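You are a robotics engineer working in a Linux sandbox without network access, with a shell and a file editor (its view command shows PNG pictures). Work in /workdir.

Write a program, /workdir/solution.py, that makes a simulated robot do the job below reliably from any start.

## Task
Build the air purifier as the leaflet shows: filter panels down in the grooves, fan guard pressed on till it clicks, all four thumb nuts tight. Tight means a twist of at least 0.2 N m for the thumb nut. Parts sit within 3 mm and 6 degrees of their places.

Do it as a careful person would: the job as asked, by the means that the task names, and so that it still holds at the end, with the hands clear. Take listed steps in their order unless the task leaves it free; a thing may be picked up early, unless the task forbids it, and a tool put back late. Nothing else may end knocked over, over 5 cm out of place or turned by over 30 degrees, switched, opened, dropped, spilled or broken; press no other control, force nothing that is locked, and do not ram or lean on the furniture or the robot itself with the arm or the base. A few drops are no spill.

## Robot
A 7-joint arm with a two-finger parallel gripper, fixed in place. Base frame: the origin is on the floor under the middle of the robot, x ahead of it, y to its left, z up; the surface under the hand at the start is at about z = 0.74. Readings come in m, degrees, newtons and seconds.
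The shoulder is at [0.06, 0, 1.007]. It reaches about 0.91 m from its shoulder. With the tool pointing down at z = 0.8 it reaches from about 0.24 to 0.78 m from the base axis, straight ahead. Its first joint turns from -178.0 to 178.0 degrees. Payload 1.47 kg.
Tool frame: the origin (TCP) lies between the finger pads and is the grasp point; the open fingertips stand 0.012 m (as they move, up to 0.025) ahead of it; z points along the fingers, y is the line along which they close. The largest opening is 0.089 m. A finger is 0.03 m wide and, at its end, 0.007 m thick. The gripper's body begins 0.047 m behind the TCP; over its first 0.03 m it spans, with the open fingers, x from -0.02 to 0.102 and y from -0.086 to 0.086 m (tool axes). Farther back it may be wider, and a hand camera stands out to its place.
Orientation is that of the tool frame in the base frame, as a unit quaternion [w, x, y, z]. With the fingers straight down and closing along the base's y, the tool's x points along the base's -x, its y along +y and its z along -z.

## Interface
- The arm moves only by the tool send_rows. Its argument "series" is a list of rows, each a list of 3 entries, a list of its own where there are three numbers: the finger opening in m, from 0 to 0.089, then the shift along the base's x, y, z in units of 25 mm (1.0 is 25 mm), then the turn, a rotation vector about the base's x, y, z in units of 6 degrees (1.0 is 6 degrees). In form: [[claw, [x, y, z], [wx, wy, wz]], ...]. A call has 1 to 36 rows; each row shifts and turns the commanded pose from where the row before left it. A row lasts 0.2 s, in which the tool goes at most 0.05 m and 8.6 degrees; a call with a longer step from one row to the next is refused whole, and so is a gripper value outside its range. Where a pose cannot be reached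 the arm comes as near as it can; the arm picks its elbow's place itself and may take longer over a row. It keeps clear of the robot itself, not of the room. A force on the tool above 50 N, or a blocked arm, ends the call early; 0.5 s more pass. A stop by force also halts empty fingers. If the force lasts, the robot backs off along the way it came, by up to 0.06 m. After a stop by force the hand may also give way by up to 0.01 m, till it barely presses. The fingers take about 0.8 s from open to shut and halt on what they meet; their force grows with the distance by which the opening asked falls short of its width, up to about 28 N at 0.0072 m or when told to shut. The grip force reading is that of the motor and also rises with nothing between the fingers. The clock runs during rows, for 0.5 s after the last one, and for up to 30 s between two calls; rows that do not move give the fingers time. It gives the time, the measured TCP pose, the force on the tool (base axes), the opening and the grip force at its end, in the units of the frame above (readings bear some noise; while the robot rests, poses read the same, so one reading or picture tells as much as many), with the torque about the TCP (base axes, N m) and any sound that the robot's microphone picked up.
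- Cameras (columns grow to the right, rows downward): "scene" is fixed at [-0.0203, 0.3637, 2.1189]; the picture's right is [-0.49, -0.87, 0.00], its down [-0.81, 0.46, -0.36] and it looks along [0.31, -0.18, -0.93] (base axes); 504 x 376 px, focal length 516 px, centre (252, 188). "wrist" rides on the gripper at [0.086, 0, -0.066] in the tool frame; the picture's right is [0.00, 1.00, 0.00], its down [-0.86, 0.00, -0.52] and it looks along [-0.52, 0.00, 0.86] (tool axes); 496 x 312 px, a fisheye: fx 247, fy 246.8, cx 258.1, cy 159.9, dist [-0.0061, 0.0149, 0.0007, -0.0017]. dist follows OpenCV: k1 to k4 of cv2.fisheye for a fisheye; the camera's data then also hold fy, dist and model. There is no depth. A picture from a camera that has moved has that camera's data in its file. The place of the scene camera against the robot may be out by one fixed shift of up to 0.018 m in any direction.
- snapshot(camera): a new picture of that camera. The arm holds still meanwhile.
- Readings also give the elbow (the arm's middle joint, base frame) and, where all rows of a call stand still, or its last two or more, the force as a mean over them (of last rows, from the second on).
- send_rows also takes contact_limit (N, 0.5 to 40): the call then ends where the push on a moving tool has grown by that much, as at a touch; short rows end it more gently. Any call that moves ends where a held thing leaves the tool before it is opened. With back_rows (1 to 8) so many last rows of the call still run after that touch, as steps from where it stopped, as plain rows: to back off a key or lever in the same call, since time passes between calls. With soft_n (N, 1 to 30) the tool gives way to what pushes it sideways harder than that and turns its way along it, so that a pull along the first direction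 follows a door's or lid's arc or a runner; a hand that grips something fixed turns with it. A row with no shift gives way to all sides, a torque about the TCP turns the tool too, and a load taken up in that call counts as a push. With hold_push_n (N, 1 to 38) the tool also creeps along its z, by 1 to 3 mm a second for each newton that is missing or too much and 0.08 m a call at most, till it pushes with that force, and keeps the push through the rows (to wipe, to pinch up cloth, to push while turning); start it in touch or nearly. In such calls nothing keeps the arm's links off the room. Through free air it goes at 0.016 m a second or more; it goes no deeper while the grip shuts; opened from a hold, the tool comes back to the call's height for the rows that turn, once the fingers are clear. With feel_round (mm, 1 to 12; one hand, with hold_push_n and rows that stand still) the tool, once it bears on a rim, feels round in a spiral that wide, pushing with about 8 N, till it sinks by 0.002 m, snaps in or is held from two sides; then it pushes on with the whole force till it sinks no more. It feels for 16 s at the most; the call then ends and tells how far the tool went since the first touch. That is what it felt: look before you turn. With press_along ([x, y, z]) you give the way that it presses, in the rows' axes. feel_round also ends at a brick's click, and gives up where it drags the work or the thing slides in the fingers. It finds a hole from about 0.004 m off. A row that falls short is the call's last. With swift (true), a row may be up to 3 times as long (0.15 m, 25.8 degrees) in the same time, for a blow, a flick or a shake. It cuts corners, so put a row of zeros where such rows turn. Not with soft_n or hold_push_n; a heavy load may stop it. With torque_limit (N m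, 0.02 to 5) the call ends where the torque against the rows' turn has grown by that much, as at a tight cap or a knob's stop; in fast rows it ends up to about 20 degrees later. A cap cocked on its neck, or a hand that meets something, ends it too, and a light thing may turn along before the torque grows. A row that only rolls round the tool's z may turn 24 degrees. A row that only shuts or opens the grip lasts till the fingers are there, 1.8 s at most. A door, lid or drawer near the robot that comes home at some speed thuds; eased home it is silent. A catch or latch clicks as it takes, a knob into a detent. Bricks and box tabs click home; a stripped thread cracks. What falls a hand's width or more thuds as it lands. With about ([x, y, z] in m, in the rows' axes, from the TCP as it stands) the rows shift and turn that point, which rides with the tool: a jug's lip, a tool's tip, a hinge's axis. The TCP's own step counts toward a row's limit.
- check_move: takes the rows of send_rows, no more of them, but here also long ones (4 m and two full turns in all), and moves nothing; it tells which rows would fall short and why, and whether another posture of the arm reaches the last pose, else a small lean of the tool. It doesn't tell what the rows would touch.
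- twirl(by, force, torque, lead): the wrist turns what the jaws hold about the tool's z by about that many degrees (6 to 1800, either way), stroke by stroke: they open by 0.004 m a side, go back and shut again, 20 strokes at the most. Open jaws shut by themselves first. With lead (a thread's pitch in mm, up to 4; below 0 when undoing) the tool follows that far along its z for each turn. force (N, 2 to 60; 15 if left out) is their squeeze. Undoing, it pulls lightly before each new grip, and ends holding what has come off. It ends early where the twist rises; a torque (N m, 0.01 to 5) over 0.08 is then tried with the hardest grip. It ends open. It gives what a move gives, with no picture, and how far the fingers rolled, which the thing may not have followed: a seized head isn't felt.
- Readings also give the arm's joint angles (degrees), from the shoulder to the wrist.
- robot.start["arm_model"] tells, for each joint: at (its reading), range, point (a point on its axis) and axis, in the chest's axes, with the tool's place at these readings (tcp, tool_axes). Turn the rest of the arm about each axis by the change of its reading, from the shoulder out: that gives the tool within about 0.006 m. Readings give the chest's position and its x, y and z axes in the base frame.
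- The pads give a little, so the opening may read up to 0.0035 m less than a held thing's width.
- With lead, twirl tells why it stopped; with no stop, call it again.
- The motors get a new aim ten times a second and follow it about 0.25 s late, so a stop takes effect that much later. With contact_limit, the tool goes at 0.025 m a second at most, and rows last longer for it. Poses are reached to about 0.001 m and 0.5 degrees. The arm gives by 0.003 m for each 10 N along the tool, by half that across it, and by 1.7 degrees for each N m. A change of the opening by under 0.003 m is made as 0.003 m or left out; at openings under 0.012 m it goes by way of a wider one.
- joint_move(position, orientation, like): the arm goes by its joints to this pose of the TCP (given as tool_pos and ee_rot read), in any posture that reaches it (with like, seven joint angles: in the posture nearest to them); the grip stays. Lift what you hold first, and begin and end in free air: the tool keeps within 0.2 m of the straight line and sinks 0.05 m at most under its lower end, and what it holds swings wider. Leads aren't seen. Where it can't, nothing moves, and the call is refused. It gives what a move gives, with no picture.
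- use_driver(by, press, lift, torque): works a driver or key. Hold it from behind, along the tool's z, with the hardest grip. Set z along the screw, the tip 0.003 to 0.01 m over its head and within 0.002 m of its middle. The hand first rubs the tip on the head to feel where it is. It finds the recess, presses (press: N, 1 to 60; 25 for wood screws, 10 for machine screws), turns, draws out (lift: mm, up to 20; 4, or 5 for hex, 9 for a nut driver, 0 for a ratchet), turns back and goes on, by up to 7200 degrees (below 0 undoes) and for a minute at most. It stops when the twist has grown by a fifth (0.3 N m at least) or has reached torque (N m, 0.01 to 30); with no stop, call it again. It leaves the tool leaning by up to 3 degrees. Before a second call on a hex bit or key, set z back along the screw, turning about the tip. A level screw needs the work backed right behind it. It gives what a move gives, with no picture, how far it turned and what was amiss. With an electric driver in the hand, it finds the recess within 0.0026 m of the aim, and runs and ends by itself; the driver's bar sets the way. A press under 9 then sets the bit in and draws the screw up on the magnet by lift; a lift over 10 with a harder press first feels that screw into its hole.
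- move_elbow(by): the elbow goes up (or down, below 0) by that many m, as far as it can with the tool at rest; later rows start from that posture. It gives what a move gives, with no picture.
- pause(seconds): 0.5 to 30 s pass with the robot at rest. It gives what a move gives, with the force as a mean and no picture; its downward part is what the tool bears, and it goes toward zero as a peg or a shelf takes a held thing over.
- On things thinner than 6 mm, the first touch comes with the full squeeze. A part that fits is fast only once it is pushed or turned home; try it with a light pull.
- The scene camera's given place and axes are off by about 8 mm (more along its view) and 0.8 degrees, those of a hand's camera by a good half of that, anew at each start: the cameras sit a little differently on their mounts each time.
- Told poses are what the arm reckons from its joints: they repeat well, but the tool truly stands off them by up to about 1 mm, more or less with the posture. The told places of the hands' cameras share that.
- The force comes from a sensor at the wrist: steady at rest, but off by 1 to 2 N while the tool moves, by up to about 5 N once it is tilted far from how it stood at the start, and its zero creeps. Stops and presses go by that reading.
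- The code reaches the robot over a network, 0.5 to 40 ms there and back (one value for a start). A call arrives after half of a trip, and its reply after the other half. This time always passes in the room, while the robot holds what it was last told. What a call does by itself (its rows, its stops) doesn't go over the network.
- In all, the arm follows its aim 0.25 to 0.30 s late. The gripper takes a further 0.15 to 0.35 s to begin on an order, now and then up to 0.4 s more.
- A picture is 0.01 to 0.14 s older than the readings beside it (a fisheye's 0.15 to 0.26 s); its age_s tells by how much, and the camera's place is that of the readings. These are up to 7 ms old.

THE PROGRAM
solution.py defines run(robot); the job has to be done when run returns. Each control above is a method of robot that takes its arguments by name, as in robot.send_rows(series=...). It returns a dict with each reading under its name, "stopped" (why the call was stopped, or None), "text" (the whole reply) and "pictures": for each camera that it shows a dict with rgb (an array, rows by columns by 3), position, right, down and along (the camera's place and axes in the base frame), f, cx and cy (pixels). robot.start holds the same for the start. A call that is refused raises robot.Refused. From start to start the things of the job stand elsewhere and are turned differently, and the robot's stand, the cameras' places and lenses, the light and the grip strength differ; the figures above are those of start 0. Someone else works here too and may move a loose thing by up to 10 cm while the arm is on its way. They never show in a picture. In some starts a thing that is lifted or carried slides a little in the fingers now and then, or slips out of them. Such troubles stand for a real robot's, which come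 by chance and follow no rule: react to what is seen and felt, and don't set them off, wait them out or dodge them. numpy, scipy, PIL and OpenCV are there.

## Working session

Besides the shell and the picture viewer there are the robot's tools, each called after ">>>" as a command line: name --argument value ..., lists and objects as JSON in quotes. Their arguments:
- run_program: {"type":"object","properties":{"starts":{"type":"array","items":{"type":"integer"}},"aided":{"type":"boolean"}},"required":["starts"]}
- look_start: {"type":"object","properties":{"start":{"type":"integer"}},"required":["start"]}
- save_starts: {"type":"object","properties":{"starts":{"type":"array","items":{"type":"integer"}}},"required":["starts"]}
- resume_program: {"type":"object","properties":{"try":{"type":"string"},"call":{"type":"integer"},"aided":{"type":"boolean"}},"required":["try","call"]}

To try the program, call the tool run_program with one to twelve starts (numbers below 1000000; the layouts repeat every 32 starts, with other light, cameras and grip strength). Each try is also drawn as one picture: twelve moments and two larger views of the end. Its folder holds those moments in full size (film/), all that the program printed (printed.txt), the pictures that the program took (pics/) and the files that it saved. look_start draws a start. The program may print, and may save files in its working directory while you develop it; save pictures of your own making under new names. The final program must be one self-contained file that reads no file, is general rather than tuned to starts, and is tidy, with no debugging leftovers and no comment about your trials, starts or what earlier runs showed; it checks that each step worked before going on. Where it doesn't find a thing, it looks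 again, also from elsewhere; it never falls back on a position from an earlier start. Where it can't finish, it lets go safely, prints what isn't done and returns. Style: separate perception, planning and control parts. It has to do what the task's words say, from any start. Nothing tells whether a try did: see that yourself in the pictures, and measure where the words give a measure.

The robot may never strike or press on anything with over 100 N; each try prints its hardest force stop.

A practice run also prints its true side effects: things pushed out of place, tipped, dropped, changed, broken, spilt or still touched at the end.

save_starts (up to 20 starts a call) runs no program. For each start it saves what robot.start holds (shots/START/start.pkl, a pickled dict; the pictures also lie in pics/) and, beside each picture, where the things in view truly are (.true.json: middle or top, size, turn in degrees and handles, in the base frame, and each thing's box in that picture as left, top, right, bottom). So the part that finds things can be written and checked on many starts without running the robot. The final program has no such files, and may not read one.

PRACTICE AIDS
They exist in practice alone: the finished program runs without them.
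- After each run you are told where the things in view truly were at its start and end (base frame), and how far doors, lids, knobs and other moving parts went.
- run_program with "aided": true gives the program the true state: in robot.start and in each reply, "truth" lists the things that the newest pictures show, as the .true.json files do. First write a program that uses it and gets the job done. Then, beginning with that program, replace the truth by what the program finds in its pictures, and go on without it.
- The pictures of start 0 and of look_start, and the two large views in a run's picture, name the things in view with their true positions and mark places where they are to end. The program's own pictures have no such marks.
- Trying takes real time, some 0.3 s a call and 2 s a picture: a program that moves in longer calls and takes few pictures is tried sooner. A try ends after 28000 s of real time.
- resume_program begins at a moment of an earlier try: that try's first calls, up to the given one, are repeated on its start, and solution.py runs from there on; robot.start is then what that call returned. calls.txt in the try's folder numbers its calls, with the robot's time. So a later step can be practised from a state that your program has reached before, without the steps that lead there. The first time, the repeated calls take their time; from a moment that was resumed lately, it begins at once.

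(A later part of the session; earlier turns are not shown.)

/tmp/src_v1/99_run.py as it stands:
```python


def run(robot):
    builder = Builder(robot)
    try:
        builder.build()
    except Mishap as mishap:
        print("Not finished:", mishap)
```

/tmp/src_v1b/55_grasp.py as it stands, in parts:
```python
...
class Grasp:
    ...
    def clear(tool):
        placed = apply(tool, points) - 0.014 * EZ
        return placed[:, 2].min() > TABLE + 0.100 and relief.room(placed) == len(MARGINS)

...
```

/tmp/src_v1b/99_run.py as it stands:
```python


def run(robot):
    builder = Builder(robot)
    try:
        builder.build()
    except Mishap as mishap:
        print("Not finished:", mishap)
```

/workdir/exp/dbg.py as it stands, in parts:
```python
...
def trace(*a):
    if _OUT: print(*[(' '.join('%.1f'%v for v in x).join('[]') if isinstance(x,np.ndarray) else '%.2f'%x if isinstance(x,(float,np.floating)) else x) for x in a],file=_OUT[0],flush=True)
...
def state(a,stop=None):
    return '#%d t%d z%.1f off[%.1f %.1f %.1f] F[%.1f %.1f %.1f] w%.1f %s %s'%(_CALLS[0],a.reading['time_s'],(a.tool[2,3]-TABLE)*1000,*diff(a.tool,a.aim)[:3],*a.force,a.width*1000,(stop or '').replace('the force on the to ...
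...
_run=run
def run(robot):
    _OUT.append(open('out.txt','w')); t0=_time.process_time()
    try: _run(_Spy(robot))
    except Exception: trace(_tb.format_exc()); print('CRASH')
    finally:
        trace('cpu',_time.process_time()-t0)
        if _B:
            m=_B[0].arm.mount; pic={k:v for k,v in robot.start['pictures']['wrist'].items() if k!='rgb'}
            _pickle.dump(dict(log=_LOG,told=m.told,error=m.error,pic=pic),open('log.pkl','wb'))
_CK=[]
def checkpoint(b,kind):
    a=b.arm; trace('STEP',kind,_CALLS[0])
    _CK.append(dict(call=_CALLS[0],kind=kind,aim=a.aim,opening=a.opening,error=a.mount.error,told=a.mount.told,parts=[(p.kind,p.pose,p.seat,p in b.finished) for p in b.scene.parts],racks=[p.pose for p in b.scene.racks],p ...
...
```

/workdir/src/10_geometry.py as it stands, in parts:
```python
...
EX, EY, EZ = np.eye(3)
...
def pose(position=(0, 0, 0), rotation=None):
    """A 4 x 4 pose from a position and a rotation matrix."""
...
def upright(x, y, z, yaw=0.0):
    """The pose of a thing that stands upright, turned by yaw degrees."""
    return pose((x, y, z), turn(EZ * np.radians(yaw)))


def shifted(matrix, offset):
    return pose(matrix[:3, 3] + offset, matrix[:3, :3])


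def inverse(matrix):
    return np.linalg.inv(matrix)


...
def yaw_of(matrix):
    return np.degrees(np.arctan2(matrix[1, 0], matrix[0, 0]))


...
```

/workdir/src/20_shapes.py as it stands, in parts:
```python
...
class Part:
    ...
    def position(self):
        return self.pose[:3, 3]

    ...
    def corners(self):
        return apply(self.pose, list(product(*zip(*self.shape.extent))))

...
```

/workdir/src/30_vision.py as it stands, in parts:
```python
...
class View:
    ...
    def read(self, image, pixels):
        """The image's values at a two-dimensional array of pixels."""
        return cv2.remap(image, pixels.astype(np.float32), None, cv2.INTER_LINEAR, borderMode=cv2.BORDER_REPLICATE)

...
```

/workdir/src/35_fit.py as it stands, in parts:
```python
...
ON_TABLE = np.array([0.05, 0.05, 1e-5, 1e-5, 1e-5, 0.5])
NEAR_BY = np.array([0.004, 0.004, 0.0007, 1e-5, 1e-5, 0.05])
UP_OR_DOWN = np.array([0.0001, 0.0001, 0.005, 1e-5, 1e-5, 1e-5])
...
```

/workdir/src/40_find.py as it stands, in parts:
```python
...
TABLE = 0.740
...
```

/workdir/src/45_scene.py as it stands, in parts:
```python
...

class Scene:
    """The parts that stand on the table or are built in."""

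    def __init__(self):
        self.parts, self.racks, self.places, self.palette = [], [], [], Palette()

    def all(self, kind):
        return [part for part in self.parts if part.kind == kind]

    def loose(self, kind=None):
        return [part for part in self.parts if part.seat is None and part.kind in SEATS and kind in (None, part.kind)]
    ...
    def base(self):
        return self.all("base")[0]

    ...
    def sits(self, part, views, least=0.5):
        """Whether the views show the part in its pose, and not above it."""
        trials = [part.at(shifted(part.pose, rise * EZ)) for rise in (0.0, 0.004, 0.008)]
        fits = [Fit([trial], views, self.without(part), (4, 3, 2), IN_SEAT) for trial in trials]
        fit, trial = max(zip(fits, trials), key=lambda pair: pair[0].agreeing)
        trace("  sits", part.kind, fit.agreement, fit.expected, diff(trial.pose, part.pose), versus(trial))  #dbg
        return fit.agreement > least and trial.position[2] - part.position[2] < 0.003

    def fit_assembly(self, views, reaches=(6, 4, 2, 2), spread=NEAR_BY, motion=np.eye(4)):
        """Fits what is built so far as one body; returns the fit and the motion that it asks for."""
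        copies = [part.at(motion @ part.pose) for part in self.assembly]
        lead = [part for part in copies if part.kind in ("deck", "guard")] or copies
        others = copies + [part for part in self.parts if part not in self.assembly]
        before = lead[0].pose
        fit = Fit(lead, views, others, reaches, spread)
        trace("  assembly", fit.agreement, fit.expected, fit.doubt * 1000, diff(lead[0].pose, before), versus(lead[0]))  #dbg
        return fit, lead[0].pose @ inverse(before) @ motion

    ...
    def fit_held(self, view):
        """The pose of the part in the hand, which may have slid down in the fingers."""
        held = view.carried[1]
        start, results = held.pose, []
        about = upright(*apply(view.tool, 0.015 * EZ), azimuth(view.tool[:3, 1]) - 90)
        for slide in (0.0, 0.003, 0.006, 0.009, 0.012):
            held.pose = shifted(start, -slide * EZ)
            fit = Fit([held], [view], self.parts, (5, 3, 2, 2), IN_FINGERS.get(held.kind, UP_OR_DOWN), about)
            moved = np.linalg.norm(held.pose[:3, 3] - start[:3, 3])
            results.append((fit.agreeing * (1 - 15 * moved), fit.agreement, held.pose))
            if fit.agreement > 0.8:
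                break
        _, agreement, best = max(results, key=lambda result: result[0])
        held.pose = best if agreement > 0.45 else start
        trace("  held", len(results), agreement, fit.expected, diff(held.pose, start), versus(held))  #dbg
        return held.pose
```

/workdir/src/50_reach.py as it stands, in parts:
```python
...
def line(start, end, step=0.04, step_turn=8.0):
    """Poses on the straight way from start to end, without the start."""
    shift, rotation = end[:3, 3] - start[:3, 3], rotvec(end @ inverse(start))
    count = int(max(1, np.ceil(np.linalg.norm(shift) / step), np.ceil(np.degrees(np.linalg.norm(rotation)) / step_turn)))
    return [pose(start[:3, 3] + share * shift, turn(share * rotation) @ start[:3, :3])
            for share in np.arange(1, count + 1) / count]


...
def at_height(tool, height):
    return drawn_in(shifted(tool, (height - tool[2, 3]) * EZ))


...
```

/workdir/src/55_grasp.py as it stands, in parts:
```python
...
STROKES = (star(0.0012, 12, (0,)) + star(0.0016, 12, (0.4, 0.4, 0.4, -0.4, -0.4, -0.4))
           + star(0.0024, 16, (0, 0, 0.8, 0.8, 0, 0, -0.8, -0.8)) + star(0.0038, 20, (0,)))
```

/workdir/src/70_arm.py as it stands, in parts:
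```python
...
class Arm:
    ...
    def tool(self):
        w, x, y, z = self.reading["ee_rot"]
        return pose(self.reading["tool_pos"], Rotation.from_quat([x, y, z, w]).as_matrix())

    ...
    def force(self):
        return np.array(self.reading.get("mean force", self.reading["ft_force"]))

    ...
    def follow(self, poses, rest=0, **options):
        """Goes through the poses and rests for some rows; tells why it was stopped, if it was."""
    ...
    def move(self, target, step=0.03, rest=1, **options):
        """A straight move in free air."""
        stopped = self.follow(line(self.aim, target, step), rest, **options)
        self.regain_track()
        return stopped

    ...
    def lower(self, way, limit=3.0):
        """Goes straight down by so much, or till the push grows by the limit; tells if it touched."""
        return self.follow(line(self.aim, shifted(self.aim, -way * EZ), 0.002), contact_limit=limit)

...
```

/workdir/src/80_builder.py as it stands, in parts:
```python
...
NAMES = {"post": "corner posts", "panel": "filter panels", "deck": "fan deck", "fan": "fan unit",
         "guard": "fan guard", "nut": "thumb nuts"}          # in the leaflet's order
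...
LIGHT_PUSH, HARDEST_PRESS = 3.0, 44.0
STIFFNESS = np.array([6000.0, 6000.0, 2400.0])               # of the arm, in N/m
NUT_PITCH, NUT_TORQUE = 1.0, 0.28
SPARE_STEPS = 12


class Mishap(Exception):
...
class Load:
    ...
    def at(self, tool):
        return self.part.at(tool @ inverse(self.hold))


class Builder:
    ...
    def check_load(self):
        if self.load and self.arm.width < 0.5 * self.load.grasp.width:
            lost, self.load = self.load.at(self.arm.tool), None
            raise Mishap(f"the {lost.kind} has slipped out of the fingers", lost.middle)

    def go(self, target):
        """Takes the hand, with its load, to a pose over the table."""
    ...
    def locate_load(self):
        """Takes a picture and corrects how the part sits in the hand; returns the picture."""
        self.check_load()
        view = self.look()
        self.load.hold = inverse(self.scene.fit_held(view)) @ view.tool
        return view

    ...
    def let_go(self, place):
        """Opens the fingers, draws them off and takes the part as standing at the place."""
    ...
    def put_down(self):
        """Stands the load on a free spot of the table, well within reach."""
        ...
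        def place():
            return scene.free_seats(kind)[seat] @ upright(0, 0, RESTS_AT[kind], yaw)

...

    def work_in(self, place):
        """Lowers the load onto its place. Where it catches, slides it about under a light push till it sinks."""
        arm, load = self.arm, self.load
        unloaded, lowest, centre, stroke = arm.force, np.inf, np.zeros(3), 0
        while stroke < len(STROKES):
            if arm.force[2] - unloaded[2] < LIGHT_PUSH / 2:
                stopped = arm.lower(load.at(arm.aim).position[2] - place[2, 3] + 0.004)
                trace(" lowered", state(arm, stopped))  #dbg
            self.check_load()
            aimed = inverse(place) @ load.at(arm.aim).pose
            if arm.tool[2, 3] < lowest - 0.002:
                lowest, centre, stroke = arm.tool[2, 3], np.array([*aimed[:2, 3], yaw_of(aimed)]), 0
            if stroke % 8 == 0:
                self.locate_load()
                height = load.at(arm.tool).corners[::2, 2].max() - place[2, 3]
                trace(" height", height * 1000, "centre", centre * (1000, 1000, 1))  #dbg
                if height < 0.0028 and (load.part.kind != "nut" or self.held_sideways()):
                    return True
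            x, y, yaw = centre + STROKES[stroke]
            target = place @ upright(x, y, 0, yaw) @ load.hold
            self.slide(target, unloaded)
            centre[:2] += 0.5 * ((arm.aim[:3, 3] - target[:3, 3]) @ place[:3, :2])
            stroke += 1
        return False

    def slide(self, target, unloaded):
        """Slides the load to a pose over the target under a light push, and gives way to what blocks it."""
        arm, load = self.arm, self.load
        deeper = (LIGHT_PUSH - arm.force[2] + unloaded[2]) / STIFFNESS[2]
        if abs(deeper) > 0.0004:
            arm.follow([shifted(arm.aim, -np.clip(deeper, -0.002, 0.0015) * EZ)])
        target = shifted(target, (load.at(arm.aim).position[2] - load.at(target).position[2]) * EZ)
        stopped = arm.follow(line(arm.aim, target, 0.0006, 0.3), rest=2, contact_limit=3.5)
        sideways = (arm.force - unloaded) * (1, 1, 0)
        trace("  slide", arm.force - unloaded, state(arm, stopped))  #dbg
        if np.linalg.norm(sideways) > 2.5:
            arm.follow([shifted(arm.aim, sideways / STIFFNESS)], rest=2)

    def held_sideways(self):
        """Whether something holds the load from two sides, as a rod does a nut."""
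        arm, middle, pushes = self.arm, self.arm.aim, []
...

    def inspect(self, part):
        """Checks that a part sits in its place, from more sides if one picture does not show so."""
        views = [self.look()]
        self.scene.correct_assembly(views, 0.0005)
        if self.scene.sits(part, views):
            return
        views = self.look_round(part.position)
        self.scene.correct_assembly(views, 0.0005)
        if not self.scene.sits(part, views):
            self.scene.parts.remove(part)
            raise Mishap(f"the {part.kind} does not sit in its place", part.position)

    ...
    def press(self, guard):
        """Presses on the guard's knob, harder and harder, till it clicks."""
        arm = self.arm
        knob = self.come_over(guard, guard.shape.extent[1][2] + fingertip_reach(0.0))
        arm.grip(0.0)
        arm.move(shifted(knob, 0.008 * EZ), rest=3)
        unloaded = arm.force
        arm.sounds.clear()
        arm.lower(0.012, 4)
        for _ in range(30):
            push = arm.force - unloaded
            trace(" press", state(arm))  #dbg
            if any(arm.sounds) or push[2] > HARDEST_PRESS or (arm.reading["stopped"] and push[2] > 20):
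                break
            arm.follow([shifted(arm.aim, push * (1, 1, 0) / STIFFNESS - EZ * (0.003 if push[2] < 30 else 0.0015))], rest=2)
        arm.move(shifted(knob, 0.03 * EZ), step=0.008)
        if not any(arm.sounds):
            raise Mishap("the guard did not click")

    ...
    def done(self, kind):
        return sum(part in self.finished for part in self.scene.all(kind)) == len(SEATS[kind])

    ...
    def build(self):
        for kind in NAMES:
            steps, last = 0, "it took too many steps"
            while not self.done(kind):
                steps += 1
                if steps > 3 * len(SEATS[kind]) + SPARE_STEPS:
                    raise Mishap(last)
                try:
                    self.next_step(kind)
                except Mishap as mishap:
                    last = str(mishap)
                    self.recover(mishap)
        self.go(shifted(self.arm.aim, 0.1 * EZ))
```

View /workdir/tmp.png

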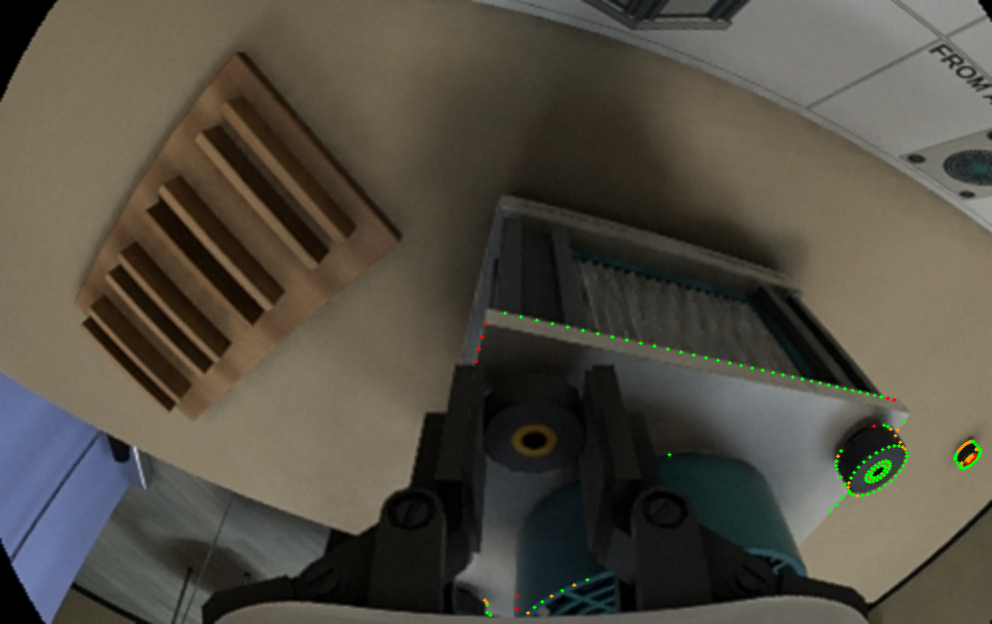

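```bash
cd /workdir; python - <<'E'
p='src/35_fit.py'; s=open(p).read()
s=s.replace("NEAR_BY = np.array([0.004, 0.004, 0.0007,","NEAR_BY = np.array([0.004, 0.004, 0.0003,")
open(p,'w').write(s)
p='src/45_scene.py'; s=open(p).read()
s=s.replace('''        copies = [part.at(motion @ part.pose) for part in self.assembly]
        lead = [part for part in copies if part.kind in ("deck", "guard")] or copies
''','''        motion = shifted(motion, (TABLE - (motion @ self.base.pose)[2, 3]) * EZ)
        copies = [part.at(motion @ part.pose) for part in self.assembly]
        lead = [part for part in copies if part.kind in ("deck", "guard", "nut")] or copies
''')
s=s.replace('''        fit, trial = max(zip(fits, trials), key=lambda pair: pair[0].agreeing)
''','''        fit, trial = max(zip(fits, trials), key=lambda pair: pair[0].agreeing * prior(pair[1].pose, part.pose))
''')
s=s.replace('''            moved = np.linalg.norm(held.pose[:3, 3] - start[:3, 3])
            results.append((fit.agreeing * (1 - 15 * moved), fit.agreement, held.pose))
''','''            results.append((fit.agreeing * prior(held.pose, start), fit.agreement, held.pose))
''')
s=s.replace('''

class Scene:''','''

def prior(found, expected):
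    """Of two poses that a picture cannot tell apart, the one nearer to where it is expected weighs more."""
    return 1 - 15 * np.linalg.norm(found[:3, 3] - expected[:3, 3])


class Scene:''')
open(p,'w').write(s)
p='src/80_builder.py'; s=open(p).read()
old=s[s.index("    def work_in(self"):s.index("    def inspect(self")]
new='''    def work_in(self, place):
        """Lowers the load onto its place. Where it catches, slides it about under a light push till it sinks."""
        arm, load = self.arm, self.load
        unloaded, lowest, centre, stroke = arm.force, np.inf, np.zeros(3), 0
        while stroke < len(STROKES):
            if arm.force[2] - unloaded[2] < LIGHT_PUSH / 2:
                stopped = arm.lower(load.at(arm.aim).position[2] - place[2, 3] + 0.004, PUSH_IN.get(load.part.kind, LIGHT_PUSH))
                trace(" lowered", state(arm, stopped))  #dbg
            self.check_load()
            if arm.tool[2, 3] < lowest - 0.002:
                wedged = self.give_way(unloaded, 1.5)
                aimed = inverse(place) @ load.at(arm.aim).pose
                lowest, centre, stroke = arm.tool[2, 3], np.array([*aimed[:2, 3], yaw_of(aimed)]), 0
                if self.is_down(place):
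                    return True
                if wedged:
                    continue
            elif stroke % 8 == 4 and self.is_down(place):
                return True
            x, y, yaw = centre + STROKES[stroke]
            target = place @ upright(x, y, 0, yaw) @ load.hold
            self.slide(target, unloaded)
            centre[:2] += 0.5 * ((arm.aim[:3, 3] - target[:3, 3]) @ place[:3, :2])
            stroke += 1
        return False

    def is_down(self, place):
        """Whether the load is as low as its place, allowing that it may have slid in the fingers."""
        def height():
            return self.load.at(self.arm.tool).corners[::2, 2].max() - place[2, 3]

        if height() < 0.016:
            self.locate_load()
        trace(" height", height() * 1000)  #dbg
        return height() < 0.0033 and (self.load.part.kind != "nut" or self.held_sideways())

    def slide(self, target, unloaded):
        """Slides the load to a pose over the target under a light push, and gives way to what blocks it."""
        arm, load = self.arm, self.load
        deeper = (LIGHT_PUSH - arm.force[2] + unloaded[2]) / STIFFNESS[2]
        if abs(deeper) > 0.0004:
            arm.follow([shifted(arm.aim, -np.clip(deeper, -0.002, 0.0015) * EZ)])
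        target = shifted(target, (load.at(arm.aim).position[2] - load.at(target).position[2]) * EZ)
        stopped = arm.follow(line(arm.aim, target, 0.0006, 0.3), rest=2, contact_limit=3.5)
        trace("  slide", arm.force - unloaded, state(arm, stopped))  #dbg
        self.give_way(unloaded, 2.5)

    def give_way(self, unloaded, least):
        """Yields to a sideways push on the tool if it is that hard, and tells so."""
        sideways = (self.arm.force - unloaded) * (1, 1, 0)
        if np.linalg.norm(sideways) > least:
            self.arm.follow([shifted(self.arm.aim, sideways / STIFFNESS)], rest=2)
            trace("   gave way", self.arm.force - unloaded)  #dbg
        return np.linalg.norm(sideways) > least

    def held_sideways(self):
        """Whether something holds the load from two sides, as a rod does a nut."""
        arm, middle, pushes = self.arm, self.arm.aim, []
        for side in (1, -1):
            arm.follow(line(arm.aim, shifted(middle, side * 0.0021 * middle[:3, 1]), 0.0007), rest=3)
            pushes.append(arm.force @ middle[:3, 1])
        arm.follow(line(arm.aim, middle, 0.0007), rest=2)
        trace("  sideways", np.array(pushes), state(arm))  #dbg
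        return pushes[1] - pushes[0] > 3.0

'''
s=s.replace(old,new)
s=s.replace("STIFFNESS = np.array([6000.0, 6000.0, 2400.0])               # of the arm, in N/m\n","PUSH_IN = {\"post\": 5.0, \"panel\": 5.0}                        # these rub on their way down\nSTIFFNESS = np.array([4000.0, 4000.0, 2400.0])               # of the arm, in N/m\n")
s=s.replace("shifted(arm.aim, push * (1, 1, 0) / STIFFNESS - EZ","shifted(arm.aim, 0.7 * push * (1, 1, 0) / STIFFNESS - EZ")
open(p,'w').write(s)
E
grep -n "confirm\|sits" runs/016_start9/out.txt | awk '{print $2,$3,$4}' | sort | awk '{k=$1" "$2; a[k]=a[k]" "$3} END {for(k in a) print k":"a[k]}' | sort | cut -c1-200
```

```text
confirm deck: 0.88 0.88 0.93 0.94
confirm fan: 0.94 0.96 1.00
confirm guard: 0.73 0.78 0.78
confirm nut: 0.00 0.00 0.72 0.74 0.74 0.75 0.75 0.76 0.76 0.76 0.77 0.78 0.79 0.80 0.81 0.83 0.83 0.84 0.84 0.85 0.87 0.88 0.91
confirm panel: 0.94 0.98 0.98 0.98 1.00 1.00 1.00 1.00
confirm post: 0.82 0.82 0.85 0.86 0.88 0.88 0.89 0.91
sits deck: 0.87
sits fan: 0.67
sits guard: 0.88 0.89
sits nut: 0.85 0.86 0.87 0.87 0.87 0.88 0.89 0.91
sits panel: 0.92 0.95 0.99 0.99
sits post: 0.69 0.74 0.83 0.86
```

```bash
cd /workdir; grep -l "left the tool" runs/*/out.txt runs/*/printed.txt runs/*/calls.txt 2>/dev/null; for d in 011_start6 011_start7; do echo == $d; grep -n -B2 -A1 "left the tool" runs/$d/out.txt | cut -c1-170; done; grep -n "left the tool" runs/011_start[67]/calls.txt | cut -c1-200
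```

```text
runs/011_start6/out.txt
runs/011_start7/out.txt
runs/016_start9/out.txt
== 011_start6
363-  hold 0.80 60 [2.6 0.9 1.7 0.1 0.2 -0.1] vs truth -3.6 -0.7 -2.1 yaw 0.0 tilt 0.0/0
364-HEARD thud 431
365: go #431 t867 z217.6 off[0.0 0.0 0.0] F[0.7 0.2 -0.6] w0.0 stopped in row 8: the held thing left the tool thud
366-MISHAP the nut has slipped out of the fingers
== 011_start7
70-  hold 0.71 58 [-0.9 -0.1 -0.8 0.1 -0.1 0.1] vs truth -0.5 0.0 1.1 yaw 0.4 tilt 0.0/0
71-HEARD thud 68
72: go #68 t113 z241.4 off[0.0 0.0 0.0] F[-0.3 -0.1 -0.6] w0.0 stopped in row 13: the held thing left the tool thud
73-MISHAP the post has slipped out of the fingers
--
133- shut #120 t197 z87.6 off[0.6 -0.0 0.5] F[-0.3 -0.1 -0.4] w28.1  
134-  hold 0.71 59 [-0.1 -0.1 0.0 0.1 -0.0 -0.4] vs truth -0.8 -0.3 -0.3 yaw -0.1 tilt 0.0/0
135: go #122 t202 z244.0 off[0.0 0.0 0.0] F[-0.5 0.3 -0.4] w0.0 stopped in row 21: the held thing left the tool 
136-MISHAP the post has slipped out of the fingers
```

```bash
cd /workdir; python - <<'E'
p='src/80_builder.py'; s=open(p).read()
s=s.replace('''        self.go(shifted(self.arm.aim, 0.1 * EZ))
''','''
    def withdraw(self):
        """Sets down what the hand still holds, if need be right below it, and takes the hand clear."""
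        arm = self.arm
        if self.load:
            try:
                self.put_down()
            except Mishap:
                if self.load:
                    arm.lower(self.load.at(arm.aim).corners[:, 2].min() - TABLE + 0.015)
                    self.let_go(self.load.at(arm.tool).pose)
        arm.move(at_height(arm.aim, max(arm.aim[2, 3], CLEAR_HEIGHT)))
''')
s=s.replace("SPARE_STEPS = 12\n","SPARE_STEPS = 12\nCLEAR_HEIGHT = 1.03\n")
open(p,'w').write(s)
open('src/99_run.py','w').write('''

def run(robot):
    builder = Builder(robot)
    for stage in (builder.build, builder.withdraw):
        try:
            stage()
        except (Mishap, robot.Refused) as trouble:
            print("Stopped:", trouble)
    undone = [name for kind, name in NAMES.items() if not builder.done(kind)]
    print("Not done: " + ", ".join(undone) if undone else "The air purifier is built.")
''')
E
python build.py exp/dbg.py; python -c "import solution"
```

```text
(no output)
```

>>> run_program --starts '[0,2,3,4,5,6,7,8,10,11,12,13]' --aided true

```text
start 0: the program ran to its end; ended at 1329 s after 379 calls; force stops 0; side effects: none; picture: runs/017_start0/film.png
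truly, at the start (base frame, m): purifier base middle [0.487, 0.154, 0.807], turned -38.0 degrees; corner post middle [0.445, 0.524, 0.785], turned -14.0 degrees; corner post middle [0.287, 0.484, 0.785], turned 28.0 degrees; corner post middle [0.331, 0.291, 0.785], turned -116.0 degrees; corner post middle [0.323, 0.384, 0.785], turned 175.0 degrees; filter panel middle [0.385, 0.398, 0.794], turned -85.0 degrees; filter panel middle [0.444, 0.403, 0.794], turned -85.0 degrees; filter panel middle [0.504, 0.409, 0.794], turned -85.0 degrees; filter panel middle [0.564, 0.415, 0.794], turned -85.0 degrees; fan deck middle [0.527, -0.08, 0.755], turned -88.0 degrees; fan unit middle [0.334, -0.064, 0.756], turned -102.0 degrees; fan guard middle [0.379, -0.255, 0.766], turned 118.0 degrees; thumb nut middle [0.54, -0.213, 0.748], turned -178.0 degrees; thumb nut middle [0.468, -0.408, 0.748], turned -112.0 degrees; thumb nut middle [0.49, -0.232, 0.748], turned -61.0 degrees; thumb nut middle [0.671, -0.304, 0.748], turned 95.0 degrees
truly, at the end (base frame, m): purifier base middle [0.487, 0.154, 0.807], turned -37.0 degrees; corner post middle [0.475, 0.246, 0.81], turned -38.0 degrees; corner post middle [0.395, 0.142, 0.81], turned -128.0 degrees; corner post middle [0.58, 0.166, 0.81], turned -127.0 degrees; filter panel middle [0.435, 0.194, 0.809], turned -127.0 degrees; filter panel middle [0.527, 0.206, 0.809], turned 143.0 degrees; fan deck middle [0.486, 0.155, 0.87], turned -37.0 degrees; fan unit middle [0.487, 0.155, 0.881], turned -79.0 degrees; fan guard middle [0.486, 0.155, 0.891], turned 171.0 degrees; thumb nut middle [0.579, 0.167, 0.871], turned -166.0 degrees; thumb nut middle [0.499, 0.062, 0.871], turned -67.0 degrees; thumb nut middle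 [0.474, 0.247, 0.871], turned -31.0 degrees; thumb nut middle [0.394, 0.142, 0.871], turned 125.0 degrees; filter holder middle [0.474, 0.406, 0.754], turned -85.0 degrees; leaflet middle [0.74, 0.241, 0.873], turned -92.0 degrees
The air purifier is built.

start 2: the program ran to its end; ended at 4894 s after 2816 calls; force stops 0; side effects: none; picture: runs/017_start2/film.png
truly, at the start (base frame, m): purifier base middle [0.392, 0.393, 0.807], turned 25.0 degrees; corner post middle [0.037, 0.685, 0.785], turned 39.0 degrees; corner post middle [0.298, 0.726, 0.785], turned -70.0 degrees; corner post middle [0.163, 0.675, 0.785], turned -87.0 degrees; corner post middle [0.088, 0.627, 0.785], turned -41.0 degrees; filter panel middle [0.177, 0.488, 0.794], turned -54.0 degrees; filter panel middle [0.226, 0.523, 0.794], turned -54.0 degrees; filter panel middle [0.274, 0.558, 0.794], turned -54.0 degrees; filter panel middle [0.323, 0.594, 0.794], turned -54.0 degrees; fan deck middle [0.638, 0.291, 0.755], turned -45.0 degrees; fan unit middle [0.472, 0.21, 0.756], turned 118.0 degrees; fan guard middle [0.57, 0.111, 0.766], turned -59.0 degrees; thumb nut middle [0.803, 0.241, 0.748], turned -80.0 degrees; thumb nut middle [0.593, -0.001, 0.748], turned 125.0 degrees; thumb nut middle [0.49, 0.524, 0.748], turned -126.0 degrees; thumb nut middle [0.64, 0.04, 0.748], turned 12.0 degrees
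truly, at the end (base frame, m): purifier base middle [0.392, 0.393, 0.807], turned 25.0 degrees; corner post middle [0.479, 0.361, 0.81], turned -157.0 degrees; fan deck middle [0.391, 0.393, 0.87], turned -65.0 degrees; fan unit middle [0.39, 0.394, 0.881], turned 142.0 degrees; fan guard middle [0.391, 0.393, 0.891], turned -35.0 degrees; thumb nut middle [0.359, 0.305, 0.871], turned -79.0 degrees; thumb nut middle [0.424, 0.48, 0.871], turned 169.0 degrees; thumb nut middle [0.479, 0.36, 0.871], turned -146.0 degrees; thumb nut middle [0.304, 0.425, 0.871], turned 48.0 degrees; filter holder middle [0.25, 0.541, 0.754], turned -54.0 degrees
The air purifier is built.

start 3: the program ran to its end; ended at 1379 s after 399 calls; force stops 0; side effects: none; picture: runs/017_start3/film.png
truly, at the start (base frame, m): purifier base middle [0.369, 0.086, 0.807], turned 89.0 degrees; corner post middle [0.328, 0.348, 0.785], turned -61.0 degrees; corner post middle [0.716, 0.355, 0.785], turned 74.0 degrees; corner post middle [0.537, 0.398, 0.785], turned 73.0 degrees; corner post middle [0.62, 0.41, 0.785], turned 96.0 degrees; filter panel middle [0.42, 0.283, 0.794], turned -96.0 degrees; filter panel middle [0.479, 0.276, 0.794], turned -96.0 degrees; filter panel middle [0.539, 0.27, 0.794], turned -96.0 degrees; filter panel middle [0.599, 0.263, 0.794], turned -96.0 degrees; fan deck middle [0.526, -0.132, 0.755], turned -58.0 degrees; fan unit middle [0.549, 0.114, 0.756], turned -57.0 degrees; fan guard middle [0.323, -0.216, 0.766], turned 10.0 degrees; thumb nut middle [0.463, -0.467, 0.748], turned -143.0 degrees; thumb nut middle [0.333, -0.396, 0.748], turned 93.0 degrees; thumb nut middle [0.528, -0.478, 0.748], turned -7.0 degrees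; thumb nut middle [0.509, -0.376, 0.748], turned -108.0 degrees
truly, at the end (base frame, m): purifier base middle [0.368, 0.085, 0.807], turned 89.0 degrees; corner post middle [0.434, 0.018, 0.81], turned -91.0 degrees; corner post middle [0.302, 0.02, 0.81], turned -1.0 degrees; filter panel middle [0.368, 0.019, 0.809], turned 179.0 degrees; fan deck middle [0.369, 0.085, 0.87], turned -1.0 degrees; fan unit middle [0.369, 0.085, 0.881], turned 62.0 degrees; fan guard middle [0.369, 0.085, 0.891], turned 69.0 degrees; thumb nut middle [0.302, 0.02, 0.871], turned -106.0 degrees; thumb nut middle [0.303, 0.152, 0.871], turned 112.0 degrees; thumb nut middle [0.435, 0.151, 0.871], turned -15.0 degrees; thumb nut middle [0.434, 0.019, 0.871], turned -93.0 degrees; filter holder middle [0.509, 0.273, 0.754], turned -96.0 degrees
The air purifier is built.

start 4: the program ran to its end; ended at 1333 s after 402 calls; force stops 0; side effects: none; picture: runs/017_start4/film.png
truly, at the start (base frame, m): purifier base middle [0.456, 0.021, 0.807], turned -91.0 degrees; corner post middle [0.443, 0.368, 0.785], turned -116.0 degrees; corner post middle [0.257, 0.349, 0.785], turned -179.0 degrees; corner post middle [0.563, 0.435, 0.785], turned 39.0 degrees; corner post middle [0.244, 0.244, 0.785], turned -69.0 degrees; filter panel middle [0.343, 0.219, 0.794], turned -98.0 degrees; filter panel middle [0.402, 0.211, 0.794], turned -98.0 degrees; filter panel middle [0.462, 0.202, 0.794], turned -98.0 degrees; filter panel middle [0.521, 0.194, 0.794], turned -98.0 degrees; fan deck middle [0.488, -0.211, 0.755], turned -95.0 degrees; fan unit middle [0.277, -0.068, 0.756], turned -9.0 degrees; fan guard middle [0.33, -0.396, 0.766], turned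 -178.0 degrees; thumb nut middle [0.682, -0.34, 0.748], turned -72.0 degrees; thumb nut middle [0.298, -0.278, 0.748], turned -125.0 degrees; thumb nut middle [0.634, -0.374, 0.748], turned -6.0 degrees; thumb nut middle [0.497, -0.34, 0.748], turned 94.0 degrees
truly, at the end (base frame, m): purifier base middle [0.456, 0.021, 0.807], turned -91.0 degrees; corner post middle [0.389, -0.043, 0.81], turned 178.0 degrees; corner post middle [0.391, 0.089, 0.81], turned 90.0 degrees; corner post middle [0.521, -0.046, 0.81], turned -2.0 degrees; corner post middle [0.523, 0.086, 0.81], turned -91.0 degrees; filter panel middle [0.454, -0.044, 0.809], turned 179.0 degrees; filter panel middle [0.457, 0.088, 0.809], turned 179.0 degrees; filter panel middle [0.39, 0.023, 0.809], turned -91.0 degrees; fan deck middle [0.456, 0.021, 0.87], turned -91.0 degrees; fan unit middle [0.456, 0.021, 0.881], turned 21.0 degrees; fan guard middle [0.456, 0.021, 0.891], turned -118.0 degrees; thumb nut middle [0.389, -0.044, 0.871], turned -62.0 degrees; thumb nut middle [0.391, 0.088, 0.871], turned -77.0 degrees; thumb nut middle [0.521, -0.046, 0.871], turned -82.0 degrees; thumb nut middle [0.523, 0.086, 0.871], turned 123.0 degrees; filter holder middle [0.432, 0.207, 0.754], turned -98.0 degrees
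The air purifier is built.

start 5: the program ran to its end; ended at 1280 s after 371 calls; force stops 0; side effects: none; picture: runs/017_start5/film.png
truly, at the start (base frame, m): purifier base middle [0.464, 0.219, 0.807], turned -156.0 degrees; corner post middle [0.488, 0.597, 0.785], turned -60.0 degrees; corner post middle [0.698, 0.49, 0.785], turned 42.0 degrees; corner post middle [0.32, 0.545, 0.785], turned -15.0 degrees; corner post middle [0.258, 0.397, 0.785], turned -152.0 degrees; filter panel middle [0.334, 0.415, 0.794], turned -90.0 degrees; filter panel middle [0.394, 0.415, 0.794], turned -90.0 degrees; filter panel middle [0.454, 0.415, 0.794], turned -90.0 degrees; filter panel middle [0.514, 0.415, 0.794], turned -90.0 degrees; fan deck middle [0.467, -0.015, 0.755], turned 7.0 degrees; fan unit middle [0.268, 0.115, 0.756], turned -121.0 degrees; fan guard middle [0.319, -0.301, 0.766], turned -20.0 degrees; thumb nut middle [0.592, -0.238, 0.748], turned -148.0 degrees; thumb nut middle [0.434, -0.185, 0.748], turned -99.0 degrees; thumb nut middle [0.511, -0.271, 0.748], turned 55.0 degrees; thumb nut middle [0.671, -0.117, 0.748], turned -112.0 degrees
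truly, at the end (base frame, m): purifier base middle [0.464, 0.219, 0.807], turned -155.0 degrees; corner post middle [0.497, 0.306, 0.81], turned -65.0 degrees; corner post middle [0.377, 0.251, 0.81], turned 25.0 degrees; corner post middle [0.552, 0.186, 0.81], turned -66.0 degrees; filter panel middle [0.491, 0.159, 0.809], turned -155.0 degrees; filter panel middle [0.525, 0.245, 0.809], turned -66.0 degrees; fan deck middle [0.463, 0.218, 0.87], turned 25.0 degrees; fan unit middle [0.464, 0.218, 0.881], turned -127.0 degrees; fan guard middle [0.463, 0.218, 0.891], turned 64.0 degrees; thumb nut middle [0.377, 0.252, 0.871], turned -109.0 degrees; thumb nut middle [0.431, 0.132, 0.871], turned -60.0 degrees; thumb nut middle [0.551, 0.186, 0.871], turned 88.0 degrees; thumb nut middle [0.497, 0.307, 0.871], turned 14.0 degrees; filter holder middle [0.424, 0.415, 0.754], turned -90.0 degrees; leaflet middle [0.733, 0.147, 0.873], turned -91.0 degrees
The air purifier is built.

start 6: the program ran to its end; ended at 2119 s after 976 calls; force stops 0; side effects: none; picture: runs/017_start6/film.png
truly, at the start (base frame, m): purifier base middle [0.275, 0.343, 0.807], turned -127.0 degrees; corner post middle [-0.054, 0.626, 0.785], turned -172.0 degrees; corner post middle [0.174, 0.679, 0.785], turned 134.0 degrees; corner post middle [0.024, 0.543, 0.785], turned -135.0 degrees; corner post middle [0.087, 0.694, 0.785], turned 48.0 degrees; filter panel middle [0.127, 0.451, 0.794], turned -40.0 degrees; filter panel middle [0.166, 0.497, 0.794], turned -40.0 degrees; filter panel middle [0.205, 0.543, 0.794], turned -40.0 degrees; filter panel middle [0.244, 0.588, 0.794], turned -40.0 degrees; fan deck middle [0.553, 0.302, 0.755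], turned -43.0 degrees; fan unit middle [0.44, 0.193, 0.756], turned -133.0 degrees; fan guard middle [0.575, 0.08, 0.766], turned -41.0 degrees; thumb nut middle [0.667, 0.164, 0.748], turned 143.0 degrees; thumb nut middle [0.408, 0.087, 0.748], turned 178.0 degrees; thumb nut middle [0.803, 0.339, 0.748], turned 135.0 degrees; thumb nut middle [0.786, 0.062, 0.748], turned -61.0 degrees
truly, at the end (base frame, m): purifier base middle [0.275, 0.343, 0.807], turned -127.0 degrees; corner post middle [0.368, 0.356, 0.81], turned 142.0 degrees; corner post middle [0.289, 0.251, 0.81], turned 140.0 degrees; corner post middle [0.184, 0.33, 0.81], turned 54.0 degrees; filter panel middle [0.329, 0.304, 0.809], turned -127.0 degrees; filter panel middle [0.237, 0.291, 0.809], turned -37.0 degrees; fan deck middle [0.275, 0.342, 0.87], turned -37.0 degrees; fan unit middle [0.275, 0.342, 0.881], turned -140.0 degrees; fan guard middle [0.275, 0.342, 0.891], turned 12.0 degrees; thumb nut middle [0.183, 0.33, 0.871], turned -176.0 degrees; thumb nut middle [0.262, 0.436, 0.871], turned -144.0 degrees; thumb nut middle [0.305, 0.272, 0.871], turned 27.0 degrees; thumb nut middle [0.368, 0.356, 0.871], turned -38.0 degrees
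Stopped: no nut was found
Not done: thumb nuts

start 7: the program ran to its end; ended at 1302 s after 375 calls; force stops 0; side effects: none; picture: runs/017_start7/film.png
truly, at the start (base frame, m): purifier base middle [0.561, 0.149, 0.807], turned 11.0 degrees; corner post middle [0.379, 0.226, 0.785], turned 137.0 degrees; corner post middle [0.342, 0.337, 0.785], turned 174.0 degrees; corner post middle [0.394, 0.509, 0.785], turned -102.0 degrees; corner post middle [0.498, 0.578, 0.785], turned -52.0 degrees; filter panel middle [0.434, 0.408, 0.794], turned -104.0 degrees; filter panel middle [0.492, 0.393, 0.794], turned -104.0 degrees; filter panel middle [0.55, 0.378, 0.794], turned -104.0 degrees; filter panel middle [0.609, 0.364, 0.794], turned -104.0 degrees; fan deck middle [0.563, -0.08, 0.755], turned -91.0 degrees; fan unit middle [0.378, 0.066, 0.756], turned -163.0 degrees; fan guard middle [0.531, -0.26, 0.766], turned -30.0 degrees; thumb nut middle [0.39, -0.055, 0.748], turned -78.0 degrees; thumb nut middle [0.689, -0.177, 0.748], turned 78.0 degrees; thumb nut middle [0.413, -0.314, 0.748], turned 15.0 degrees; thumb nut middle [0.779, -0.155, 0.748], turned 176.0 degrees
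truly, at the end (base frame, m): purifier base middle [0.561, 0.15, 0.807], turned 11.0 degrees; corner post middle [0.508, 0.072, 0.81], turned -169.0 degrees; corner post middle [0.483, 0.202, 0.81], turned -81.0 degrees; filter panel middle [0.496, 0.137, 0.809], turned -79.0 degrees; fan deck middle [0.561, 0.15, 0.87], turned -79.0 degrees; fan unit middle [0.561, 0.15, 0.881], turned 178.0 degrees; fan guard middle [0.561, 0.15, 0.891], turned 6.0 degrees; thumb nut middle [0.638, 0.097, 0.871], turned -91.0 degrees; thumb nut middle [0.484, 0.202, 0.871], turned 107.0 degrees; thumb nut middle [0.613, 0.227, 0.871], turned 68.0 degrees; thumb nut middle [0.508, 0.072, 0.871], turned 177.0 degrees; leaflet middle [0.824, 0.148, 0.873], turned -82.0 degrees; filter holder middle [0.521, 0.386, 0.754], turned -104.0 degrees
The air purifier is built.

start 8: the program ran to its end; ended at 1473 s after 481 calls; force stops 0; side effects: none; picture: runs/017_start8/film.png
truly, at the start (base frame, m): purifier base middle [0.28, 0.518, 0.807], turned 113.0 degrees; corner post middle [-0.041, 0.641, 0.785], turned -179.0 degrees; corner post middle [0.017, 0.713, 0.785], turned -85.0 degrees; corner post middle [-0.004, 0.508, 0.785], turned -173.0 degrees; corner post middle [0.127, 0.823, 0.785], turned -178.0 degrees; filter panel middle [0.049, 0.565, 0.794], turned -45.0 degrees; filter panel middle [0.091, 0.607, 0.794], turned -45.0 degrees; filter panel middle [0.133, 0.65, 0.794], turned -45.0 degrees; filter panel middle [0.176, 0.692, 0.794], turned -45.0 degrees; fan deck middle [0.555, 0.281, 0.755], turned -139.0 degrees; fan unit middle [0.213, 0.33, 0.756], turned 64.0 degrees; fan guard middle [0.337, 0.163, 0.766], turned 6.0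 degrees; thumb nut middle [0.624, 0.159, 0.748], turned 78.0 degrees; thumb nut middle [0.686, 0.116, 0.748], turned -108.0 degrees; thumb nut middle [0.628, 0.479, 0.748], turned 54.0 degrees; thumb nut middle [0.524, 0.047, 0.748], turned -59.0 degrees
truly, at the end (base frame, m): purifier base middle [0.28, 0.518, 0.807], turned 113.0 degrees; corner post middle [0.315, 0.605, 0.81], turned -157.0 degrees; corner post middle [0.244, 0.431, 0.81], turned 112.0 degrees; corner post middle [0.194, 0.553, 0.81], turned 113.0 degrees; filter panel middle [0.219, 0.493, 0.809], turned -67.0 degrees; filter panel middle [0.255, 0.579, 0.809], turned -157.0 degrees; fan deck middle [0.28, 0.518, 0.87], turned -157.0 degrees; fan unit middle [0.28, 0.518, 0.881], turned 57.0 degrees; fan guard middle [0.28, 0.518, 0.891], turned 29.0 degrees; thumb nut middle [0.316, 0.604, 0.871], turned 122.0 degrees; thumb nut middle [0.244, 0.431, 0.871], turned -84.0 degrees; thumb nut middle [0.194, 0.553, 0.871], turned 59.0 degrees; thumb nut middle [0.366, 0.482, 0.871], turned -20.0 degrees; filter holder middle [0.112, 0.629, 0.754], turned -45.0 degrees; leaflet middle [0.466, 0.698, 0.873], turned -42.0 degrees
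The air purifier is built.

start 10: the program ran to its end; ended at 1393 s after 437 calls; force stops 0; side effects: none; picture: runs/017_start10/film.png
truly, at the start (base frame, m): purifier base middle [0.409, 0.222, 0.807], turned -116.0 degrees; corner post middle [0.39, 0.578, 0.785], turned -31.0 degrees; corner post middle [0.656, 0.386, 0.785], turned 95.0 degrees; corner post middle [0.616, 0.533, 0.785], turned -42.0 degrees; corner post middle [0.641, 0.625, 0.785], turned 68.0 degrees; filter panel middle [0.384, 0.415, 0.794], turned -90.0 degrees; filter panel middle [0.444, 0.415, 0.794], turned -90.0 degrees; filter panel middle [0.504, 0.415, 0.794], turned -90.0 degrees; filter panel middle [0.564, 0.415, 0.794], turned -90.0 degrees; fan deck middle [0.527, -0.031, 0.755], turned -84.0 degrees; fan unit middle [0.357, 0.006, 0.756], turned 49.0 degrees; fan guard middle [0.342, -0.229, 0.766], turned 0.0 degrees; thumb nut middle [0.614, -0.16, 0.748], turned 8.0 degrees; thumb nut middle [0.322, -0.115, 0.748], turned 100.0 degrees; thumb nut middle [0.622, 0.129, 0.748], turned 5.0 degrees; thumb nut middle [0.622, -0.303, 0.748], turned -21.0 degrees
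truly, at the end (base frame, m): purifier base middle [0.408, 0.222, 0.807], turned -116.0 degrees; corner post middle [0.377, 0.311, 0.81], turned -26.0 degrees; corner post middle [0.495, 0.253, 0.81], turned 153.0 degrees; corner post middle [0.438, 0.134, 0.81], turned -116.0 degrees; corner post middle [0.319, 0.192, 0.81], turned 154.0 degrees; filter panel middle [0.379, 0.163, 0.809], turned 154.0 degrees; filter panel middle [0.437, 0.282, 0.809], turned 154.0 degrees; fan deck middle [0.407, 0.223, 0.87], turned -26.0 degrees; fan unit middle [0.407, 0.224, 0.881], turned 23.0 degrees; fan guard middle [0.407, 0.223, 0.891], turned 64.0 degrees; thumb nut middle [0.439, 0.134, 0.871], turned 20.0 degrees; thumb nut middle [0.496, 0.253, 0.871], turned 148.0 degrees; thumb nut middle [0.377, 0.311, 0.871], turned -9.0 degrees; thumb nut middle [0.32, 0.192, 0.871], turned 30.0 degrees; filter holder middle [0.474, 0.415, 0.754], turned -90.0 degrees
The air purifier is built.

start 11: the program ran to its end; ended at 1323 s after 385 calls; force stops 0; side effects: none; picture: runs/017_start11/film.png
truly, at the start (base frame, m): purifier base middle [0.59, 0.021, 0.807], turned -172.0 degrees; corner post middle [0.5, 0.188, 0.785], turned -28.0 degrees; corner post middle [0.646, 0.438, 0.785], turned -20.0 degrees; corner post middle [0.422, 0.477, 0.785], turned 171.0 degrees; corner post middle [0.48, 0.48, 0.785], turned -177.0 degrees; filter panel middle [0.44, 0.295, 0.794], turned -89.0 degrees; filter panel middle [0.5, 0.296, 0.794], turned -89.0 degrees; filter panel middle [0.56, 0.297, 0.794], turned -89.0 degrees; filter panel middle [0.62, 0.298, 0.794], turned -89.0 degrees; fan deck middle [0.646, -0.181, 0.755], turned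 -91.0 degrees; fan unit middle [0.407, 0.13, 0.756], turned -91.0 degrees; fan guard middle [0.457, -0.301, 0.766], turned 176.0 degrees; thumb nut middle [0.64, -0.3, 0.748], turned 33.0 degrees; thumb nut middle [0.736, -0.378, 0.748], turned 107.0 degrees; thumb nut middle [0.414, -0.026, 0.748], turned -89.0 degrees; thumb nut middle [0.529, -0.423, 0.748], turned -62.0 degrees
truly, at the end (base frame, m): purifier base middle [0.59, 0.02, 0.807], turned -172.0 degrees; corner post middle [0.516, 0.076, 0.81], turned 100.0 degrees; corner post middle [0.646, 0.095, 0.81], turned -172.0 degrees; filter panel middle [0.581, 0.085, 0.809], turned -172.0 degrees; filter panel middle [0.6, -0.045, 0.809], turned -172.0 degrees; fan deck middle [0.59, 0.02, 0.87], turned -82.0 degrees; fan unit middle [0.59, 0.019, 0.881], turned -113.0 degrees; fan guard middle [0.59, 0.02, 0.891], turned -146.0 degrees; thumb nut middle [0.646, 0.095, 0.871], turned 58.0 degrees; thumb nut middle [0.515, 0.076, 0.871], turned 121.0 degrees; thumb nut middle [0.665, -0.035, 0.871], turned -72.0 degrees; thumb nut middle [0.535, -0.055, 0.871], turned -39.0 degrees; filter holder middle [0.53, 0.297, 0.754], turned -89.0 degrees; leaflet middle [0.887, 0.118, 0.873], turned -97.0 degrees
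The air purifier is built.

start 12: the program ran to its end; ended at 1372 s after 414 calls; force stops 0; side effects: none; picture: runs/017_start12/film.png
truly, at the start (base frame, m): purifier base middle [0.411, 0.137, 0.807], turned -100.0 degrees; corner post middle [0.453, 0.476, 0.785], turned 44.0 degrees; corner post middle [0.53, 0.434, 0.785], turned 22.0 degrees; corner post middle [0.587, 0.511, 0.785], turned 118.0 degrees; corner post middle [0.679, 0.329, 0.785], turned 78.0 degrees; filter panel middle [0.418, 0.321, 0.794], turned -90.0 degrees; filter panel middle [0.478, 0.32, 0.794], turned -90.0 degrees; filter panel middle [0.538, 0.32, 0.794], turned -90.0 degrees; filter panel middle [0.598, 0.32, 0.794], turned -90.0 degrees; fan deck middle [0.552, -0.136, 0.755], turned -91.0 degrees; fan unit middle [0.346, -0.091, 0.756], turned 49.0 degrees; fan guard middle [0.376, -0.232, 0.766], turned -87.0 degrees; thumb nut middle [0.514, -0.329, 0.748], turned -61.0 degrees; thumb nut middle [0.408, -0.33, 0.748], turned 73.0 degrees; thumb nut middle [0.626, -0.01, 0.748], turned 169.0 degrees; thumb nut middle [0.559, -0.407, 0.748], turned 163.0 degrees
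truly, at the end (base frame, m): purifier base middle [0.411, 0.138, 0.807], turned -101.0 degrees; corner post middle [0.463, 0.06, 0.81], turned -12.0 degrees; corner post middle [0.489, 0.189, 0.81], turned 80.0 degrees; corner post middle [0.359, 0.215, 0.81], turned 80.0 degrees; filter panel middle [0.398, 0.073, 0.809], turned 169.0 degrees; filter panel middle [0.424, 0.202, 0.809], turned 169.0 degrees; fan deck middle [0.41, 0.138, 0.87], turned -101.0 degrees; fan unit middle [0.41, 0.139, 0.881], turned 98.0 degrees; fan guard middle [0.41, 0.138, 0.891], turned -38.0 degrees; thumb nut middle [0.333, 0.086, 0.871], turned -46.0 degrees; thumb nut middle [0.359, 0.215, 0.871], turned 126.0 degrees; thumb nut middle [0.488, 0.19, 0.871], turned 142.0 degrees; thumb nut middle [0.463, 0.06, 0.871], turned -157.0 degrees; filter holder middle [0.508, 0.32, 0.754], turned -90.0 degrees; leaflet middle [0.787, 0.049, 0.873], turned -100.0 degrees
The air purifier is built.

start 13: the program ran to its end; ended at 1318 s after 382 calls; force stops 0; side effects: none; picture: runs/017_start13/film.png
truly, at the start (base frame, m): purifier base middle [0.479, 0.199, 0.807], turned 54.0 degrees; corner post middle [0.349, 0.446, 0.785], turned -109.0 degrees; corner post middle [0.409, 0.578, 0.785], turned 157.0 degrees; corner post middle [0.429, 0.652, 0.785], turned 56.0 degrees; corner post middle [0.648, 0.233, 0.785], turned -157.0 degrees; filter panel middle [0.434, 0.439, 0.794], turned -102.0 degrees; filter panel middle [0.493, 0.427, 0.794], turned -102.0 degrees; filter panel middle [0.552, 0.415, 0.794], turned -102.0 degrees; filter panel middle [0.611, 0.403, 0.794], turned -102.0 degrees; fan deck middle [0.625, -0.041, 0.755],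 turned -81.0 degrees; fan unit middle [0.398, -0.013, 0.756], turned -159.0 degrees; fan guard middle [0.41, -0.155, 0.766], turned -157.0 degrees; thumb nut middle [0.65, -0.235, 0.748], turned -97.0 degrees; thumb nut middle [0.363, -0.266, 0.748], turned -120.0 degrees; thumb nut middle [0.591, -0.268, 0.748], turned 91.0 degrees; thumb nut middle [0.578, -0.185, 0.748], turned -153.0 degrees
truly, at the end (base frame, m): purifier base middle [0.478, 0.199, 0.807], turned 54.0 degrees; fan deck middle [0.477, 0.199, 0.87], turned -36.0 degrees; fan unit middle [0.477, 0.2, 0.881], turned -71.0 degrees; fan guard middle [0.477, 0.199, 0.891], turned -103.0 degrees; thumb nut middle [0.385, 0.185, 0.871], turned -66.0 degrees; thumb nut middle [0.463, 0.292, 0.871], turned -59.0 degrees; thumb nut middle [0.57, 0.214, 0.871], turned 127.0 degrees; thumb nut middle [0.492, 0.107, 0.871], turned -150.0 degrees; filter holder middle [0.523, 0.421, 0.754], turned -102.0 degrees
The air purifier is built.
```

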